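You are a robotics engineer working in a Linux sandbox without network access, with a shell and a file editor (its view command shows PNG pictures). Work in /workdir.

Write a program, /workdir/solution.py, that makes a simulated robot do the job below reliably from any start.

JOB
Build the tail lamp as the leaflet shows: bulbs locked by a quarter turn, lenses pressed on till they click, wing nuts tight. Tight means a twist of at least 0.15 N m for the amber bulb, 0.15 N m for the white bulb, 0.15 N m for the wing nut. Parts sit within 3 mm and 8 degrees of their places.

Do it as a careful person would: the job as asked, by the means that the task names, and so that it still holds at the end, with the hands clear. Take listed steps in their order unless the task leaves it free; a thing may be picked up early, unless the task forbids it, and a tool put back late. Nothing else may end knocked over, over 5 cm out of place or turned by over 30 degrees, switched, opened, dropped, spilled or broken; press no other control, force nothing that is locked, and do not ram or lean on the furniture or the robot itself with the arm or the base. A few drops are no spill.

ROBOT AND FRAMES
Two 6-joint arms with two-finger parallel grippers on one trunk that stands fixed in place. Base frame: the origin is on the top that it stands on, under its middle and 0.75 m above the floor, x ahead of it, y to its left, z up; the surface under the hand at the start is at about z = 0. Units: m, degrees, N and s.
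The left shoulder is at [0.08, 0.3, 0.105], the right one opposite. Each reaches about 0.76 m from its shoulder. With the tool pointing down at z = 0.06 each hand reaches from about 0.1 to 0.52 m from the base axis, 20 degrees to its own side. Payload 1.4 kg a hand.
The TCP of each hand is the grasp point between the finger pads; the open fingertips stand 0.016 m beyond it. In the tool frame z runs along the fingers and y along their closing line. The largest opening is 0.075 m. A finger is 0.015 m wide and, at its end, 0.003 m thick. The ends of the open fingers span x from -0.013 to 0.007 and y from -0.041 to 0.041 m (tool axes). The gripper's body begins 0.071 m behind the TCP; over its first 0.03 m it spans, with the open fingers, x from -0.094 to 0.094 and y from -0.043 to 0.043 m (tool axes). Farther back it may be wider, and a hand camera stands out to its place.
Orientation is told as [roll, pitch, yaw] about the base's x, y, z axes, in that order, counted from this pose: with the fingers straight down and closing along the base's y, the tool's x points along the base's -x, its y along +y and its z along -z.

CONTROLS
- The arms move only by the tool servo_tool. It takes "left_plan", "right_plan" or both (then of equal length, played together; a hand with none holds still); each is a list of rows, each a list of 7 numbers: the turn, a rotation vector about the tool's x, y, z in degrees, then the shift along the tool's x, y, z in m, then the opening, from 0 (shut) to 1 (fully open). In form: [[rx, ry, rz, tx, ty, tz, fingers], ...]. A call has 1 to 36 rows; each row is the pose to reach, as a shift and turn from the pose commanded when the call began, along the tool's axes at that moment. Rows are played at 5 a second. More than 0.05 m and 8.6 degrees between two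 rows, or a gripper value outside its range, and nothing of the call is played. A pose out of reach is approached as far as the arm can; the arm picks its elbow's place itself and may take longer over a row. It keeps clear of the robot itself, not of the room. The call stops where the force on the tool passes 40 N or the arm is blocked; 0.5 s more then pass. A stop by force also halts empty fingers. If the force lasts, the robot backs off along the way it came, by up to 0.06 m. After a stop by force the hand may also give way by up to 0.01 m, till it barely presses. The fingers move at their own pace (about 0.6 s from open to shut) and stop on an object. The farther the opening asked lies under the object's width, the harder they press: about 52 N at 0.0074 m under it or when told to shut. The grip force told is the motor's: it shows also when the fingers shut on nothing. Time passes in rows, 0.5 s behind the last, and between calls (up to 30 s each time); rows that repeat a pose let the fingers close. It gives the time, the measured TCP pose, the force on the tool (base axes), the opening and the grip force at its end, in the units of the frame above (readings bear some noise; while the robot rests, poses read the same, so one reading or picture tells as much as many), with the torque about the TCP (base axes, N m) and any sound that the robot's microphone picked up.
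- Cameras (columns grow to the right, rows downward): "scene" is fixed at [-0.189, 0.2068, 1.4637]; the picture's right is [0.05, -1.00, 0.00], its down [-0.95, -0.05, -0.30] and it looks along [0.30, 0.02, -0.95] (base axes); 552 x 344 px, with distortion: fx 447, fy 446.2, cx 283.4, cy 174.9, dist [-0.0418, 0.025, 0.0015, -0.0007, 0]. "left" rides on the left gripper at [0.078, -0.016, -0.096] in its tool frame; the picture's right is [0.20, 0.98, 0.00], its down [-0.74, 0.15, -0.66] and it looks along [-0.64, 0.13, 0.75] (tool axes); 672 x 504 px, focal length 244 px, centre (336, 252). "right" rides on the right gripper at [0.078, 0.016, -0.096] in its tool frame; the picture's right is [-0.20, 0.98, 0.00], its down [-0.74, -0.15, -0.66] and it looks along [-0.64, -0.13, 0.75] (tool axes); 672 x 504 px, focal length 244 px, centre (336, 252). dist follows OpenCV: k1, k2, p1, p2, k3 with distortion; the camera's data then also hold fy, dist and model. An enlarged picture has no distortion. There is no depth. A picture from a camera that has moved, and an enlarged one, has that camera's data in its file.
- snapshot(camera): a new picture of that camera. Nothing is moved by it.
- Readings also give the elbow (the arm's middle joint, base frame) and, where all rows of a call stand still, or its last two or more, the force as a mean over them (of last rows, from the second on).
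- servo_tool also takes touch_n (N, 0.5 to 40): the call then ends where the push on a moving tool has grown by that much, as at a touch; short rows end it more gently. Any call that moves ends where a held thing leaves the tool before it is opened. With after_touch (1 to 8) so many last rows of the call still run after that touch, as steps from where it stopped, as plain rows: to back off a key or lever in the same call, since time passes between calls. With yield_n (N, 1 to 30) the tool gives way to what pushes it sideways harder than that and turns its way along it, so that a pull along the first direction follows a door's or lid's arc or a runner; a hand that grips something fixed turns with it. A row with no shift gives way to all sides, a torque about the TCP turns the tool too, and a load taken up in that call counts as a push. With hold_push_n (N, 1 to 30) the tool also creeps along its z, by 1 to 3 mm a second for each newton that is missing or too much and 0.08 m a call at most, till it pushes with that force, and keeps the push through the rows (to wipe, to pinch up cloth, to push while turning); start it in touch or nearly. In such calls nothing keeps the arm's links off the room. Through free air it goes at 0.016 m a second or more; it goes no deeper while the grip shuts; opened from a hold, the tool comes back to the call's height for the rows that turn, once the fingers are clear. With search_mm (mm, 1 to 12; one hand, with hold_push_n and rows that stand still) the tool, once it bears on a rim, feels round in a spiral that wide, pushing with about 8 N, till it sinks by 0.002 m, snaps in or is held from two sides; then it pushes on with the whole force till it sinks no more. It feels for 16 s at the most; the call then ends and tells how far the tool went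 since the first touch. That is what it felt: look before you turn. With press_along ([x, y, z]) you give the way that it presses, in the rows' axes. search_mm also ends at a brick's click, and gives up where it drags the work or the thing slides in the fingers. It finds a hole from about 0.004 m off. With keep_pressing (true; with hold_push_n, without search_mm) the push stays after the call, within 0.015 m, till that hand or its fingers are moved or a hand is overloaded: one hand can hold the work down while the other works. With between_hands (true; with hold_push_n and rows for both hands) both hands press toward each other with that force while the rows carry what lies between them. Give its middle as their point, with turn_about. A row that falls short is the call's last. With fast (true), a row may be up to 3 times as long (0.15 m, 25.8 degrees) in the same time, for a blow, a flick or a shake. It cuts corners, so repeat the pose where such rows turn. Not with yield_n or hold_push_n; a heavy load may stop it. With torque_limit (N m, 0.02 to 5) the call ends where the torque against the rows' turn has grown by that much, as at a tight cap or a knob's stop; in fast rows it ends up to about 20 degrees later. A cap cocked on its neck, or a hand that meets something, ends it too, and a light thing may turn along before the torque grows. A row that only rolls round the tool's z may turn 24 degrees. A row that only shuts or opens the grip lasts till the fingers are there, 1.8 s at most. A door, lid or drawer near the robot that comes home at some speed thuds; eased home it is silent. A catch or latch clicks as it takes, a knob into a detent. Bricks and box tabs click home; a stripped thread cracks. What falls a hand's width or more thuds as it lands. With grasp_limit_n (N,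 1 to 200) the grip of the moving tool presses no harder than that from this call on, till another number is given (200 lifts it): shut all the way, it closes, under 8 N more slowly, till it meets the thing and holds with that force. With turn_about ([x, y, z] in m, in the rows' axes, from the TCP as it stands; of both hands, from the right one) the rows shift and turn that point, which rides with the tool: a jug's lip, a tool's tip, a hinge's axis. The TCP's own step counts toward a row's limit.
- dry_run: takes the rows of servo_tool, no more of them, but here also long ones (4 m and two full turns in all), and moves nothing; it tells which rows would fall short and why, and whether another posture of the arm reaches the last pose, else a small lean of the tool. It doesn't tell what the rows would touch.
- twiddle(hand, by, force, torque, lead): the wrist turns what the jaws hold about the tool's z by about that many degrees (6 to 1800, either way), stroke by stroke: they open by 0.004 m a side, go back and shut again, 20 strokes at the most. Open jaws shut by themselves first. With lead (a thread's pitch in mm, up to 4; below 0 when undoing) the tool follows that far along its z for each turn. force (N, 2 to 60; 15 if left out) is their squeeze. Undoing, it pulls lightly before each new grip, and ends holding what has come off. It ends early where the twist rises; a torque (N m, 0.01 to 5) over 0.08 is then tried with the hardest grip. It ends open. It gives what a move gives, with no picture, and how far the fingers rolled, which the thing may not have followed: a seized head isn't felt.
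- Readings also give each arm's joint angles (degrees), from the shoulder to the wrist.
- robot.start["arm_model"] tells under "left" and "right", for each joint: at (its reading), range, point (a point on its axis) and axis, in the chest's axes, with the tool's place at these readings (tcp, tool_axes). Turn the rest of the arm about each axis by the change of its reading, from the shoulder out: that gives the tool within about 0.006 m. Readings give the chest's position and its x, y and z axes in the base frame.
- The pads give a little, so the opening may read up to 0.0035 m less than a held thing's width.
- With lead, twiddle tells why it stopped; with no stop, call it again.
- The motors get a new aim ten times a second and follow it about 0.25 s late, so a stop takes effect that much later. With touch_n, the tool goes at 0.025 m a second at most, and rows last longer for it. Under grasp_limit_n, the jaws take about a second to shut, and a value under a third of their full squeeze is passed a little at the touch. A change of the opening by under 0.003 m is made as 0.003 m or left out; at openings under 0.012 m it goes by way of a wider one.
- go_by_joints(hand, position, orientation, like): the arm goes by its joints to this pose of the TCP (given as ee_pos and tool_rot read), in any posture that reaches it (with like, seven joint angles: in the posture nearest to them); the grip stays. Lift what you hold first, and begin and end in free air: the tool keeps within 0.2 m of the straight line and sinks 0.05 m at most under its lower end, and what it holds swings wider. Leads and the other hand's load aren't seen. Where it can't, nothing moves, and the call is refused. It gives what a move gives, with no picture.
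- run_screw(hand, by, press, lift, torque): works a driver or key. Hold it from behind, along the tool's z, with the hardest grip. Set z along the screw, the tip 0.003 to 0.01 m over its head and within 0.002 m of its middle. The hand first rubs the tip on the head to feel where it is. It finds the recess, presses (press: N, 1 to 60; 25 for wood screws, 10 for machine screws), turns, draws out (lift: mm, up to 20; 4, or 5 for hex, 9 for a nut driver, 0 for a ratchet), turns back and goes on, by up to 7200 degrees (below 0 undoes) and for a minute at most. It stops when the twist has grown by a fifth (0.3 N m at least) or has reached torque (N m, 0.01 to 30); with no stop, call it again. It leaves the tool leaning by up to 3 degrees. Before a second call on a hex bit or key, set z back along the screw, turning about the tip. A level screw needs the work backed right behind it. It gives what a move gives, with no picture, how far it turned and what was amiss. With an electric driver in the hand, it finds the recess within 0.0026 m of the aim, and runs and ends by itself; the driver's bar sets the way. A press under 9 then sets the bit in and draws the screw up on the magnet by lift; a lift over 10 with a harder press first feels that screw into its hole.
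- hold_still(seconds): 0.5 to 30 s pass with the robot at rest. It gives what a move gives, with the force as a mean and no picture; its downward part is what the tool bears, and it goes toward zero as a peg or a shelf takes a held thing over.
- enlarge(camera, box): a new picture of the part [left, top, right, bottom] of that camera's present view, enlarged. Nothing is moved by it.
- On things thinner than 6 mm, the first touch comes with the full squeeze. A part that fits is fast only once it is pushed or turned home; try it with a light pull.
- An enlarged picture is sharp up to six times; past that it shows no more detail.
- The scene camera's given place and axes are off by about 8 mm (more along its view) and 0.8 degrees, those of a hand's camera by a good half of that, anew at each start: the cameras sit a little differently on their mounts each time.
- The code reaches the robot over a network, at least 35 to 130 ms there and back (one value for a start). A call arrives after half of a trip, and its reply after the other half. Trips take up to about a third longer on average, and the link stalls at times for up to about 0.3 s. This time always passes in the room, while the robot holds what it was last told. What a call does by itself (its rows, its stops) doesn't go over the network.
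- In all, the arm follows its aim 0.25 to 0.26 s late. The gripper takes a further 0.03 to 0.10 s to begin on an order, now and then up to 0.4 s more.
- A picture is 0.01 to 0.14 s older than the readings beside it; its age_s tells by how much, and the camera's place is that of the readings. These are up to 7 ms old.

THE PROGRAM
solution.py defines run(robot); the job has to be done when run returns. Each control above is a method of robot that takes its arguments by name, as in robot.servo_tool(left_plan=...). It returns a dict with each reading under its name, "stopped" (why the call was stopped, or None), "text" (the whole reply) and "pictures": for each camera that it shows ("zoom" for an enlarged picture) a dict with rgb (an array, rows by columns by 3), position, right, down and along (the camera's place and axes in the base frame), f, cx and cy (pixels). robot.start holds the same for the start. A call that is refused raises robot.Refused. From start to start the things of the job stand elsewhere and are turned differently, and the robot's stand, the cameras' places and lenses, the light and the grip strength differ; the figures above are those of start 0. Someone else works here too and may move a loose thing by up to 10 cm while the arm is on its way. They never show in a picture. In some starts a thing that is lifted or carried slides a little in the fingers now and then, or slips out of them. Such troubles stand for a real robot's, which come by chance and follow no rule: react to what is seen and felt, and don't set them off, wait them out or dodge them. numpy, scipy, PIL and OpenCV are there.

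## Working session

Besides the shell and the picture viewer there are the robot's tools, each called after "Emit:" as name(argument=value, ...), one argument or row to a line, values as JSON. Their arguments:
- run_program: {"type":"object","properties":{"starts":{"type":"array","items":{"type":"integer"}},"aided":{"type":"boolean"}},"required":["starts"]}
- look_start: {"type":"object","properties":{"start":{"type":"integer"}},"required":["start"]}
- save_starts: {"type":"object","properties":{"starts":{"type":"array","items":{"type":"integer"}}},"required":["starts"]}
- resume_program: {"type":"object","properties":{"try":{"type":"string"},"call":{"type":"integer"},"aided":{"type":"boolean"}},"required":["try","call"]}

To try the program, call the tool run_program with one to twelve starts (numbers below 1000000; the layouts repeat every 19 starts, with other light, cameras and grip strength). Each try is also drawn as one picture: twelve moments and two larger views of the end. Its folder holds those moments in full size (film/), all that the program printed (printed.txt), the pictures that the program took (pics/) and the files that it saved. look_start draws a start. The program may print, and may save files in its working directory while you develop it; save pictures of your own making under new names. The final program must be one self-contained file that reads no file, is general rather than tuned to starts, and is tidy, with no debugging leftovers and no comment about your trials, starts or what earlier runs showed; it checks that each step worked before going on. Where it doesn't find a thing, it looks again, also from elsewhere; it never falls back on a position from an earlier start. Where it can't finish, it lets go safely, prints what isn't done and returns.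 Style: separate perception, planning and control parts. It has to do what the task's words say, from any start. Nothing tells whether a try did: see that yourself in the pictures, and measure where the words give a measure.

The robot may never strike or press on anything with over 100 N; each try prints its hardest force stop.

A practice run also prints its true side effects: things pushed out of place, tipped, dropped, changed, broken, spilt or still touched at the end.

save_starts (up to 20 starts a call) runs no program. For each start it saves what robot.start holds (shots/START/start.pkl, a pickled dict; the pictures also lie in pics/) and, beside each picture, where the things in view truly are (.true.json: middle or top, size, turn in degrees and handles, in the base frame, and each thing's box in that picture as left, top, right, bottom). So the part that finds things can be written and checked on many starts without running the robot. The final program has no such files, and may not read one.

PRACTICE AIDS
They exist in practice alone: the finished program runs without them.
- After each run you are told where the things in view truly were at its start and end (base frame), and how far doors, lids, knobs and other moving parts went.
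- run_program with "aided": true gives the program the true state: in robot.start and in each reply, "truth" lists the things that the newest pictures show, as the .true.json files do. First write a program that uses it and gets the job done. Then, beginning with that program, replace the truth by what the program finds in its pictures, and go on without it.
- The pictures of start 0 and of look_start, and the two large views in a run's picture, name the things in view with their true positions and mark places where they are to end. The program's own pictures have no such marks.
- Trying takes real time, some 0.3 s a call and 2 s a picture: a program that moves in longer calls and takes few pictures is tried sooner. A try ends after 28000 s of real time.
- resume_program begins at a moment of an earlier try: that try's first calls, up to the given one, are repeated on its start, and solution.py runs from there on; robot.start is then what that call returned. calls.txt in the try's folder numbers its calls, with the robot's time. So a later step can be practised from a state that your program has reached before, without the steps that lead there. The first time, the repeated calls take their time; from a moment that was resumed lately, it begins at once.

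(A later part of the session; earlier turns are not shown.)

```bash
cd /workdir && ls && wc -l src/*.py && python3 t58.py 043 | tail -40
```

```text
an1.py
an2.py
an3.py
an4.py
an5.py
an6.py
build.py
ck.py
ckl.py
dev.py
e1.py
e2.py
e3.py
e4.py
ed1.py
eng.py
exp
lg.sh
lib.py
mk.py
mont.py
of.py
pics
rec.py
runs
sf.py
sf2.py
sf3.py
shots
show.py
sm.py
solution.py
src
src_031
src_036
src_040
start0
sv.py
t1.py
t10.py
t11.py
t12.py
t13.py
t14.py
t15.py
t16.py
t17.py
t18.py
t19.py
t2.py
t20.py
t21.py
t22.py
t23.py
t24.py
t25.py
t26.py
t27.py
t28.py
t29.py
t3.py
t30.py
t31.py
t32.py
t33.py
t34.py
t35.py
t36.py
t37.py
t4.py
t40.py
t41.py
t42.py
t43.py
t44.py
t45.py
t46.py
t47.py
t48.py
t49.py
t5.py
t50.py
t51.py
t52.py
t53.py
t54.py
t55.py
t56.py
t57.py
t58.py
t59.py
t6.py
t60.py
t7.py
t8.py
t9.py
tmp
   113 src/a_geometry.py
    69 src/b_kinematics.py
   134 src/c_solids.py
   371 src/d_models.py
   265 src/e_outline.py
   120 src/f_calibration.py
   133 src/g_eyes.py
   159 src/h_charts.py
   167 src/i_scout.py
   128 src/k_paths.py
   275 src/l_routes.py
   209 src/m_arm.py
   168 src/n_hands.py
   168 src/o_fitter.py
   229 src/z_job.py
  2708 total
043 69 285 g14 z 15.9 plan 17.0 F4.3 sl1.3 w 30.9 mv [-0.4  0.2  0.1] 152 0.57 [ -5.57 -10.26 -0.13 1.64 0.5 0.12] |  0.41 0.56 ok
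043 57 91 g15 z 16.2 plan 17.0 F2.0 sl1.2 w 31.1 mv [ 0.6  0.6 -0.1] 143 0.78 [-0.87 1.86 0.18 0.57 -0.22 -0.16] |  0.73 0.84 ok
043 57 109 g15 z 15.9 plan 17.0 F2.3 sl1.2 w 30.3 mv [-0.4 -0.1 -0.1] 143 0.69 [ 10.04 -17.35 -0.22 -0.57 -0.42 -0.24] |  0.23 0.29 ok
043 57 144 g15 z 15.3 plan 17.0 F3.4 sl1.2 w 30.3 mv [0.  0.1 0. ] 149 0.84 [-9.65 17.39 -0.29 0.18 0.62 -0.15] |  0.56 0.45 ok
043 57 162 g15 z 15.0 plan 17.0 F4.3 sl1.1 w 30.3 mv [0.  0.2 0. ] 149 0.83 [-8.71 17.35 0.01 -0.15 -0.24 -0.1 ] |  0.48 0.34 ok
043 57 180 g15 z 15.5 plan 17.0 F3.9 sl1.2 w 30.9 mv [-0.4  0.  -0.1] 143 0.69 [ 9.92 -17.51 0.07 -0.34 -0.07 -0.26] |  0.38 0.49 ok
043 57 198 g15 z 15.3 plan 17.0 F3.2 sl1.0 w 30.8 mv [0. 0. 0.] 145 0.74 [ 5.43 -9.42 -0.09 -0.17 0.06 -0.12] |  0.27 0.35 ok
043 57 216 g15 z 15.5 plan 17.0 F1.5 sl0.8 w 30.9 mv [-0.2  0.  -0.1] 145 0.73 [ 5.13 -9.33 0.61 -0.16 -0.31 -0.17] |  0.27 0.35 ok
043 57 234 g15 z 15.3 plan 17.0 F2.5 sl0.7 w 30.8 mv [-0.1  0.   0. ] 148 0.72 [ 5. -9.15 0.44 -0.75 0.53 -0.18] |  0.29 0.48 ok
043 57 252 g15 z 15.4 plan 17.0 F3.8 sl1.0 w 30.9 mv [ 0.1  0.1 -0.1] 145 0.77 [ 5.89 -9.86 -0.07 -0.62 0.07 -0.05] |  0.31 0.33 ok
043 61 87 g15 z 16.2 plan 17.0 F4.2 sl1.5 w 31.0 mv [-0.1  0.2 -0.1] 146 0.76 [ 0.15 0.62 0.51 -0.23 0.03 0.1 ] |  0.63 0.82 ok
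043 64 88 g15 z 16.1 plan 17.0 F3.5 sl1.5 w 31.1 mv [0.5 0.1 0.1] 143 0.71 [-0.53 1.66 0.99 0.63 1.22 -0.17] |  0.78 0.85 ok
043 64 106 g15 z 15.8 plan 17.0 F3.4 sl1.4 w 30.4 mv [-0.8  1.4 -0.3] 147 0.84 [16.46 9.76 0.09 0.62 -1.57 -0.02] |  0.26 0.35 ok
043 64 124 g15 z 15.8 plan 17.0 F4.1 sl1.4 w 30.9 mv [-0.4  0.5  0. ] 142 0.75 [10.65 6.22 0.24 -0.23 0.22 -0.13] |  0.39 0.4 ok
043 64 142 g15 z 15.9 plan 17.0 F5.1 sl1.4 w 31.1 mv [-0.8  0.8  0. ] 140 0.74 [10.55 6.2 0.55 -0.31 -0.51 -0.2 ] |  0.27 0.29 ok
043 64 160 g15 z 16.0 plan 17.0 F3.0 sl1.2 w 30.9 mv [-0.7  0.7 -0.1] 140 0.76 [10.44 5.69 0.54 0.12 -0.03 -0.06] |  0.32 0.41 ok
043 64 178 g15 z 15.8 plan 17.0 F4.0 sl1.4 w 30.8 mv [-0.5  0.9  0.2] 142 0.75 [10.54 5.95 0.64 -0.53 0.09 -0.14] |  0.31 0.33 ok
043 64 196 g15 z 16.1 plan 17.0 F4.0 sl1.6 w 31.1 mv [-0.5  0.7 -0.2] 142 0.73 [10.56 6. 0.55 -1.03 -0.07 -0.19] |  0.29 0.31 ok
043 64 214 g15 z 15.9 plan 17.0 F4.2 sl1.5 w 31.1 mv [-0.1  0.4  0. ] 142 0.77 [10.7 5.95 0.36 -0.23 -0.21 -0.21] |  0.3 0.37 ok
043 64 233 g15 z 15.9 plan 17.0 F4.9 sl1.3 w 30.9 mv [-0.3  0.   0. ] 140 0.74 [10.71 6.06 0.56 0.07 -1.05 -0.13] |  0.4 0.34 ok
043 64 251 g15 z 15.9 plan 17.0 F4.4 sl1.4 w 31.1 mv [-0.4  0.5 -0.1] 143 0.73 [10.43 6.1 0.56 -0.55 -0.25 -0.16] |  0.26 0.35 ok
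043 64 269 g15 z 15.7 plan 17.0 F4.6 sl1.3 w 31.1 mv [-0.1  0.   0. ] 142 0.78 [10.54 5.76 0.55 -0.77 -0.6 -0.21] |  0.29 0.3 ok
043 67 141 g15 z 17.2 plan 17.0 F4.7 sl1.8 w 30.6 mv [0.2 0.  0. ] 149 0.58 [ 5.65 10.31 0.27 1.04 -1.14 0.12] |  0.29 0.39 ok
043 67 160 g15 z 17.2 plan 17.0 F6.7 sl1.6 w 30.8 mv [0.  0.2 0.2] 145 0.78 [-9.11 16.21 -0.11 0.03 -0.73 -0.04] |  0.47 0.49 ok
043 67 178 g15 z 17.2 plan 17.0 F7.7 sl1.5 w 31.0 mv [-0.5 -0.2  0.1] 147 0.78 [-9.27 16.1 -0.05 0.22 -0.77 -0.01] |  0.47 0.46 ok
043 67 197 g15 z 17.4 plan 17.0 F4.8 sl1.8 w 30.8 mv [-0.5 -0.4  0.1] 146 0.79 [-6. 10.89 0.2 0.49 -0.01 -0.15] |  0.51 0.46 ok
043 67 215 g15 z 17.4 plan 17.0 F4.5 sl1.3 w 31.0 mv [-0.3  0.   0. ] 141 0.79 [-6.22 10.56 0.45 0.68 -0.72 -0.04] |  0.5 0.47 ok
043 67 233 g15 z 17.2 plan 17.0 F7.1 sl1.6 w 31.0 mv [-0.3  0.1  0.1] 141 0.76 [-6.01 10.62 0.45 0.5 -0.37 -0.05] |  0.49 0.47 ok
043 67 251 g15 z 17.3 plan 17.0 F5.4 sl1.5 w 31.0 mv [-0.1  0.   0. ] 145 0.78 [-6.25 10.83 0.29 0.54 -0.89 -0.1 ] |  0.44 0.45 ok
043 67 269 g15 z 17.3 plan 17.0 F3.7 sl1.3 w 31.0 mv [-0.5 -0.1  0.1] 147 0.77 [-6.22 10.6 0.31 0.85 -0.55 -0.1 ] |  0.48 0.5 ok
043 68 87 g15 z 15.8 plan 17.0 F3.5 sl1.6 w 31.0 mv [ 1.1 -0.4  0. ] 145 0.67 [ 0.12 0.65 -0.16 0.04 -0.8 -0.1 ] |  0.65 0.72 ok
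043 68 106 g15 z 16.4 plan 17.0 F5.9 sl1.7 w 31.0 mv [-1.6  0.6 -0.1] 146 0.71 [ -5.95 -10.06 -0.74 -0.25 0.47 0.25] |  0.23 0.34 ok
043 68 172 g15 z 18.0 plan 17.0 F1.3 sl1.5 w 31.0 mv [-0.4 -0.4 -1.2] 151 0.6 [-5.47 9.86 -0.73 -0.16 1.17 -0.07] |  0.38 0.51 ok
043 68 193 g15 z 16.8 plan 17.0 F3.9 sl1.4 w 31.0 mv [ 0.1 -0.2 -0.2] 141 0.75 [ 6.03 10.43 0.52 0.51 0.39 -0.09] |  0.46 0.39 ok
043 68 211 g15 z 16.6 plan 17.0 F5.5 sl1.7 w 31.0 mv [-1.   0.1 -0.1] 141 0.76 [ 6.55 10.19 0.41 0.66 0.67 -0.11] |  0.31 0.49 ok
043 68 229 g15 z 16.7 plan 17.0 F7.3 sl1.5 w 31.0 mv [-1.7  0.8 -0.5] 141 0.75 [ 6.23 10.46 0.36 0.68 0.09 -0.09] |  0.51 0.36 ok
043 68 247 g15 z 16.4 plan 17.0 F6.0 sl1.6 w 31.0 mv [ 0.3 -0.1  0.1] 141 0.74 [ 6.3 9.92 0.54 -0.08 0.79 -0.07] |  0.34 0.36 ok
043 68 265 g15 z 16.6 plan 17.0 F6.0 sl1.2 w 31.0 mv [-0.9  0.2 -0.1] 141 0.75 [ 6.21 10.42 0.63 0.56 0.62 -0.09] |  0.52 0.36 ok
043 68 283 g15 z 16.7 plan 17.0 F5.6 sl1.3 w 31.0 mv [-1.   0.1 -0.3] 141 0.75 [ 6.34 10.24 0.39 0.65 0.43 -0.02] |  0.39 0.49 ok
043 68 302 g15 z 16.8 plan 17.0 F3.2 sl1.4 w 31.4 mv [ 0.   0.  -0.2] 141 0.75 [ 6.2 10.3 0.53 0.09 0.55 -0.11] |  0.53 0.36 ok
```

```bash
cd /workdir && for d in runs/043_start*; do echo == $d; grep -E '>> search|!!' $d/out.txt | cut -c1-200 | head -12; done
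```

```text
== runs/043_start57
== runs/043_start61
== runs/043_start62
== runs/043_start64
 289  459.1 >> search wing nut[ -59 -223    6]
== runs/043_start67
  90  155.3   !! come_down the arm could not follow
  90  155.3   !! shove the arm could not follow
  90  155.3   !! perform the arm could not follow
 106  186.3 >> search wing nut[-140  -85    6]
== runs/043_start68
== runs/043_start69
```

```bash
cd /workdir && python3 t58.py 043 | awk '{print $2, $NF}' | sort | uniq -c; cat t58.py | head -50; cat exp/n3.py; for s in 61 62; do echo == $s; grep -c . runs/043_start$s/out.txt; tail -5 runs/043_start$s/out.txt | cut -c1-200; done
```

```text
     11 57 ok
     12 61 ok
     12 62 ok
     11 64 ok
      9 67 ok
     12 68 ok
     12 69 ok
import glob,re,sys,numpy as np
f=lambda s,k:np.array(re.search(k+r' \[([^\]]*)\]',s)[1].split(),float)
rows=[]
for d in sum([sorted(glob.glob(f'runs/{r}_start*')) for r in sys.argv[1:]],[]):
    L=open(d+'/out.txt').read().split('\n')
    for i,l in enumerate(L):
        if '>> perform HOP wing nut' in l and 'final=False' in l:
            g=int(re.search(r' g(\d+)',l)[1]);r=dict(id=d[5:8]+' '+d[14:]+' '+l.split()[0],g=g,res='?',fit='',w=0,tcp=0,sink='',goal=0,mid=0,lf='')
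            for x in L[i+1:i+40]:
                if 'fit wing' in x and not r['fit']: r['fit']=' '.join(x.split()[4:])
                elif 'fit wing' in x: r['lf']+=' '+x.split()[5]
                if 'ST sink' in x and not r['w']: r['sink']='F%.1f sl%.1f'%(f(x,'F')[2],f(x,'slack')[1])
                if ' come_down' in x and 'ST' not in x and '->' in x:
                    a=re.findall(r'\[([^\]]*)\]',x);r['goal']=np.array(a[1].split(),float);r['mid']=np.array(a[0].split(),float)
                if 'ST come_down' in x: r['tcp']=f(x,'tcp')
                if 'ST close_on' in x: r['w']=float(re.search(r' w (\S+)',x)[1]);r['tcp2']=f(x,'tcp')
                if '!! perform' in x: r['res']=x.split('perform')[1][:45];break
                if ' put_down' in x and '->' in x: r['res']='ok';break
            if np.ndim(r['tcp']): rows.append(r)
for r in sorted(rows,key=lambda r:r['g']):
    print(r['id'],'g%d'%r['g'],'z %.1f plan %.1f'%(r['tcp'][2],r['goal'][5]),r['sink'],'w',r['w'],'mv',np.round(r['tcp2']-r['tcp'],1) if r['w'] else '',re.sub(' +',' ',r['fit']),'|',r['lf'],r['res'].replace('stopped in ','').replace('(left hand): the held thing','').replace('(right hand): the held thing',''))
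def experiment(job):
    job.survey();DRAW[0]=True;job.to_do=SEATS[11:]
    st=NUT.stops;seat=SEATS[11];pl=job.planner;failed=[];rng=np.random.default_rng(int(abs(job.calibration.base[0,3])*1e6))
    for k in range(12):
        try:
            nuts=job.bench.loose(NUT)
            if not nuts: job.search_everywhere(NUT);continue
            part=nuts[0]
            for it in range(3):
                if part not in job.bench.things: break
                if tilt_of(part.pose)<.5 or k==0:
                    NUT.stops=st[:1];m=pl.route(part,None,failed)
                else:
                    cs=[g.cost for g in NUT.grasps];r=np.random.default_rng(k)
                    for g in NUT.grasps: g.cost=r.uniform(0,3)
                    NUT.stops=st[2:];m=pl.route(part,None,failed)
                    if m is None: NUT.stops=st[:1];m=pl.route(part,None,failed)
                    for g,c in zip(NUT.grasps,cs): g.cost=c
                NUT.stops=st
                if m is None: m=pl.shove(part)
                if m is None: raise Trouble('none')
                if it and m.arm is last:
                    job.perform(m,seat);break
                last=m.arm;job.examine(m)
        except Trouble as e:
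            NUT.stops=st;failed.append(m)
            try: job.recover(seat)
            except Trouble: pass
    print('DONE')
== 61
309
 308  463.5    back_off left -> None
 308  463.5   ST back_off l tcp [-110.2   84.8   53.2] w 42.9 slack [ 0.1 -0.   0.1 -0.1 -0.   0. ] F [ 0.2 -0.6  0.2] T [-0.04  0.01  0.01]
 311  469.5    back_off right -> None
 311  469.5   ST back_off r tcp [-157.4 -578.2  153.7] w 43.0 slack [-0.  -0.   0.  -0.  -0.1 -0. ] F [-0.3  0.4  0.5] T [ 0.04 -0.06 -0.03]
 312  470.8 END rss 360 real 419 cpu 64 {'snapshot': [46.0, 27.0, 0.0], 'go_by_joints': [8.0, 3.0, 6.0], 'servo_tool': [220.0, 247.0, 464.0], 'enlarge': [38.0, 20.0, 0.0]}
== 62
298
 301  449.5    back_off right -> None
 301  449.5   ST back_off r tcp [ -95.7 -265.6   50.3] w 42.9 slack [ 0.  0.  0.  0.  0. -0.] F [-0.2  0.5  0.1] T [0.04 0.   0.  ]
 304  455.4    back_off left -> None
 304  455.4   ST back_off l tcp [-160.3  421.4  160.6] w 75.1 slack [ 0.1 -0.1  0.  -0.1 -0.   0.1] F [-0.4  0.   0.2] T [0.   0.03 0.01]
 305  456.6 END rss 362 real 400 cpu 62 {'snapshot': [46.0, 27.0, 0.0], 'go_by_joints': [7.0, 3.0, 6.0], 'servo_tool': [214.0, 241.0, 451.0], 'enlarge': [38.0, 20.0, 0.0]}
```

```bash
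cd /workdir && cat src/a_geometry.py src/b_kinematics.py src/c_solids.py
```

```text
"""Builds the tail lamp of the leaflet with two soft arms and their hand cameras.

The file has five parts: geometry and models, perception, planning, control and the job's steps.
Lengths are in metres and angles in radians; a pose is a 4 x 4 matrix.
"""
import copy
import heapq
import itertools
from dataclasses import dataclass, field

import cv2
import numpy as np
from scipy.ndimage import distance_transform_edt
from scipy.spatial import ConvexHull
from scipy.spatial.transform import Rotation

# ======================================================================================
# Geometry
# ======================================================================================

MM = 1e-3
DEG = np.pi / 180
EX, EY, EZ = np.eye(3)
TOOL_DOWN = np.diag([-1.0, 1.0, -1.0])
SIDES = ("left", "right")


class Trouble(Exception):
    """A step did not work out."""


def pose(position=(0, 0, 0), axes=None):
    T = np.eye(4)
    T[:3, 3] = position
    if axes is not None:
        T[:3, :3] = axes
    return T


def rot(vector):
    return cv2.Rodrigues(np.asarray(vector, float))[0]


def rotvec(axes):
    return Rotation.from_matrix(axes[..., :3, :3]).as_rotvec()


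def flat(x, y, yaw=0.0, z=0.0):
    return pose((x, y, z), rot(EZ * yaw))


def yaw_of(T):
    return np.arctan2(T[1, 0], T[0, 0])


def inv(T):
    return pose(-T[:3, :3].T @ T[:3, 3], T[:3, :3].T)


def apply(T, points):
    return np.asarray(points) @ T[:3, :3].T + T[:3, 3]


def shifted(T, shift):
    return pose(T[:3, 3] + shift, T[:3, :3])


def nudged(T, step):
    """T turned about its own origin by step[:3] and shifted by step[3:], both in the outer axes."""
    return pose(T[:3, 3] + step[3:], rot(step[:3]) @ T[:3, :3])


def difference(goal, T):
    """The step that nudges T to goal."""
    return np.r_[rotvec(goal[:3, :3] @ T[:3, :3].T), goal[:3, 3] - T[:3, 3]]


def lever(arm):
    """Turns a step about one point into the same step about a point that lies so far from it."""
    A = np.eye(6)
    A[3:, :3] = np.cross(np.eye(3), arm).T
    return A


def norm(vector):
    return np.linalg.norm(vector, axis=-1)


def unit(vector):
    return vector / norm(vector)[..., None]


def wrap(angle, period=2 * np.pi):
    return (angle + period / 2) % period - period / 2


def tilt_of(T):
    return np.arccos(np.clip(T[2, 2], -1, 1))


def square(centre, half):
    return np.asarray(centre)[:2] + half * np.array([(-1, -1), (1, -1), (1, 1), (-1, 1)])


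def axis_turns(axis, angles):
    """Rotation matrices about the x, y or z axis (0, 1, 2) for an array of angles."""
    i, j = (axis + 1) % 3, (axis + 2) % 3
    R = np.zeros(np.shape(angles) + (3, 3))
    R[..., axis, axis] = 1
    R[..., i, i] = R[..., j, j] = np.cos(angles)
    R[..., j, i] = np.sin(angles)
    R[..., i, j] = -R[..., j, i]
    return R


# ======================================================================================
# The arms' kinematics
# ======================================================================================

SHOULDER = np.array([0.02, 0.0, 0.105])
UPPER_ARM = np.array([0.0, 0.0, 0.264])
FOREARM = np.array([0.245, 0.0, 0.06])
WRIST = np.array([0.0, 0.0, -0.074])
TOOL = np.array([0.044, 0.0, 0.1662])
JOINT_LOW = np.array([-148, -88, 2, -88, -88, -118]) * DEG
JOINT_HIGH = np.array([148, 118, 175, 88, 88, 118]) * DEG
JOINT_SIGN = {"left": np.array([-1, 1, 1, 1, 1, -1]), "right": np.array([1, 1, 1, 1, -1, 1])}
JOINT_ZERO = np.array([0, 0, 0, 0, 90, 0])
MOUNT = {
    "left": pose((0.0781, -0.0164, -0.096), rot(EZ * -11.7 * DEG) @ rot(EY * -41.05 * DEG) @ rot(EZ * 90 * DEG)),
    "right": pose((0.0781, 0.016, -0.0955), rot(EZ * 11.7 * DEG) @ rot(EY * -41.05 * DEG) @ rot(EZ * 90 * DEG)),
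}


def chain(q):
    """Tool poses, joint points and joint axes for joint angles q (..., 6), in the frame of the arm's foot."""
    q = np.asarray(q, float)
    swing = axis_turns(2, q[..., 0])
    upper = swing @ axis_turns(1, q[..., 1])
    fore = upper @ axis_turns(1, q[..., 2] - np.pi / 2)
    hand = fore @ axis_turns(1, q[..., 3] - np.pi / 2)
    tool = hand @ axis_turns(0, q[..., 4]) @ TOOL_DOWN @ axis_turns(2, q[..., 5])
    shoulder = swing @ SHOULDER
    elbow = shoulder + upper @ UPPER_ARM
    bend = elbow + fore @ FOREARM
    wrist = bend + hand @ WRIST
    T = np.zeros(q.shape[:-1] + (4, 4))
    T[..., :3, :3], T[..., :3, 3], T[..., 3, 3] = tool, wrist + tool @ TOOL, 1
    across = swing[..., 1]
    points = np.stack([0 * shoulder, shoulder, elbow, bend, wrist, wrist], -2)
    axes = np.stack([swing[..., 2], across, across, across, hand[..., 0], tool[..., 2]], -2)
    return T, points, axes


def solve_chain(T):
    """Joint angles (..., 6) for tool poses in the frame of the arm's foot; NaN where too far."""
    wrist = T[..., :3, 3] - T[..., :3, :3] @ TOOL
    swing = np.arctan2(wrist[..., 1], wrist[..., 0])
    M = axis_turns(2, -swing) @ T[..., :3, :3] @ TOOL_DOWN
    pitch = np.arctan2(M[..., 0, 2], M[..., 2, 2])
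    lean = -np.arcsin(np.clip(M[..., 1, 2], -1, 1))
    roll = -np.arctan2(M[..., 1, 0], M[..., 1, 1])
    r = norm(wrist[..., :2]) - SHOULDER[0] - WRIST[2] * np.sin(pitch)
    z = wrist[..., 2] - SHOULDER[2] - WRIST[2] * np.cos(pitch)
    a, b = UPPER_ARM[2], norm(FOREARM)
    cosine = (r * r + z * z - a * a - b * b) / (2 * a * b)
    fold = np.arccos(np.where(np.abs(cosine) < 1, cosine, np.nan))
    shoulder = np.arctan2(r, z) - np.arctan2(b * np.sin(fold), a + b * np.cos(fold))
    elbow = fold + np.arctan2(FOREARM[2], FOREARM[0])
    return np.stack([swing, shoulder, elbow, pitch + np.pi - shoulder - elbow, lean, roll], -1)


def joint_room(q):
    """How far joint angles are from the nearest end of a range; negative beyond it or out of reach."""
    return np.nan_to_num(np.minimum(q - JOINT_LOW, JOINT_HIGH - q).min(-1), nan=-1.0)


def jacobian(q, point=None):
    """Turn and shift (6 x 6) of a point riding with the tool per radian of each joint, in the foot's frame."""
    T, points, axes = chain(q)
    at = T[:3, 3] if point is None else apply(T, point)
    return np.vstack([axes.T, np.cross(axes, at - points).T])


# ======================================================================================
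# Solids: convex pieces for the pictures, blocks and balls for keeping clear
# ======================================================================================

COLOURS = {
    "table": (125, 160, 125), "wood": (175, 130, 85), "dark": (72, 66, 66), "brass": (125, 100, 40),
    "yellow": (235, 190, 50), "white": (230, 225, 210), "amber": (230, 125, 25), "red": (160, 25, 25),
    "rubber": (175, 172, 165), "steel": (190, 185, 175), "finger": (58, 56, 54), "paper": (235, 222, 200),
    "frosted": (160, 180, 155), "unknown": (128, 128, 128),
}
MATERIAL = {name: index for index, name in enumerate(COLOURS)}
VARIED = [MATERIAL[name] for name in ("brass", "steel", "paper", "unknown")]


class Solid:
    """The convex hull of some points. Only the outlines of traced solids are sought in pictures."""

    def __init__(self, points, material, traced=True):
        hull = ConvexHull(points)
        self.points = np.asarray(points, float)
        self.planes = np.unique(np.round(hull.equations, 6), axis=0).astype(np.float32)
        self.centre = (self.points.min(0) + self.points.max(0)) / 2
        self.radius = norm(self.points - self.centre).max()
        self.material, self.traced = MATERIAL[material], traced

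    def depth_along(self, origin, rays):
        """Where each ray enters the solid, in lengths of the ray; infinite for a miss."""
        height = self.planes[:, :3] @ origin + self.planes[:, 3]
        slope = rays @ self.planes[:, :3].T
        at = -height / np.where(np.abs(slope) < 1e-9, 1e-9, slope)
        enter = np.where(slope <= -1e-9, at, -np.inf).max(1)
        leave = np.where(slope > -1e-9, at, np.inf).min(1)
        return np.where((enter < leave) & (enter > 0), enter, np.inf)


class Rim:
    """A round edge of a shiny part. It hides nothing, and shows where its face (outward, upward) is toward the eye."""

    radius, material, traced = 0.0, MATERIAL["steel"], True

    def __init__(self, radius, height, face=(0, 1), y=0.0):
        self.points = lathe([(radius, height)], y=y, sides=48)
        self.centre = self.points.mean(0)
        self.faces = face[0] * unit(self.points - self.centre) + face[1] * EZ


def prism(outline, low, high):
    return np.array([(x, y, z) for z in (low, high) for x, y in outline])


def slab(half_x, half_y, low, high, x=0.0, y=0.0, corner=0.0):
    turns = np.array([0, 30, 60, 90] if corner else [0]) * DEG
    return prism([(x + i * (half_x - corner + corner * np.cos(a)), y + j * (half_y - corner + corner * np.sin(a)))
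                  for i in (-1, 1) for j in (-1, 1) for a in turns], low, high)


def bevelled(half_x, half_y, low, high, bevel=MM):
    return np.vstack([slab(half_x, half_y - bevel, low + bevel, high - bevel),
                      slab(half_x - bevel, half_y, low + bevel, high - bevel),
                      slab(half_x - bevel, half_y - bevel, low, high)])


def lathe(profile, x=0.0, y=0.0, sides=24):
    """Rings of (radius, height) round an upright axis."""
    turns = np.arange(sides) * 2 * np.pi / sides
    ring = np.c_[np.cos(turns), np.sin(turns)] * (1 + (np.pi / sides) ** 2 / 3)
    return np.vstack([np.c_[ring * radius + (x, y), np.full(sides, z)] for radius, z in profile])


def frame_along(start, end):
    """A pose at start whose z points to end."""
    z = unit(np.subtract(end, start, dtype=float))
    x = unit(np.cross(EY if abs(z[1]) < 0.9 else EZ, z))
    return pose(start, np.c_[x, np.cross(z, x), z])


def rod(start, end, radius):
    length = norm(np.subtract(end, start))
    return apply(frame_along(start, end), lathe([(radius, 0), (radius, length)], sides=10))


@dataclass
class Block:
    """A box whose upright edges may be rounded, as far as to a cylinder."""
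    pose: np.ndarray
    half: tuple
    corner: float = 0.0

    def placed(self, T):
        return Block(T @ self.pose, self.half, self.corner)

    def solid(self):
        return Solid(apply(self.pose, slab(*self.half[:2], -self.half[2], self.half[2], corner=0.99 * self.corner)),
                     "unknown")

    def distance(self, points):
        beyond = np.abs((points - self.pose[:3, 3]) @ self.pose[:3, :3]) - self.half
        x, y = beyond[..., 0] + self.corner, beyond[..., 1] + self.corner
        aside = np.hypot(np.maximum(x, 0), np.maximum(y, 0)) + np.minimum(np.maximum(x, y), 0) - self.corner
        above = beyond[..., 2]
        return np.hypot(np.maximum(aside, 0), np.maximum(above, 0)) + np.minimum(np.maximum(aside, above), 0)


class Patch:
    """Cells of a grid on the table on which something of a certain height stands."""

    def __init__(self, cells, low, cell, height):
        self.aside, self.low, self.cell, self.height = distance_transform_edt(~cells, cell) - cell / 2, low, cell, height
        self.pose, self.half = np.eye(4), (10.0, 10.0, height)

    def distance(self, points):
        at = np.clip(np.round((points[..., :2] - self.low) / self.cell).astype(int), 0, np.array(self.aside.shape) - 1)
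        return np.hypot(np.maximum(self.aside[at[..., 0], at[..., 1]], 0), np.maximum(points[..., 2] - self.height, 0))


def block(half_x, half_y, low, high, x=0.0, y=0.0, corner=0.0):
    return Block(pose((x, y, (low + high) / 2)), (half_x, half_y, (high - low) / 2), corner)


def post(radius, low, high, x=0.0, y=0.0):
    return block(radius, radius, low, high, x, y, radius)


def beam(start, end, radius):
    half = norm(np.subtract(end, start)) / 2
    return Block(frame_along(start, end) @ pose(EZ * half), (radius, radius, half + radius / 2), radius)


def beads(start, end, radius, pitch):
    """Balls (x, y, z, radius) in a row."""
    count = int(np.ceil(norm(np.subtract(end, start)) / pitch)) + 1
    return np.c_[np.linspace(start, end, count), np.full(count, radius)]
```

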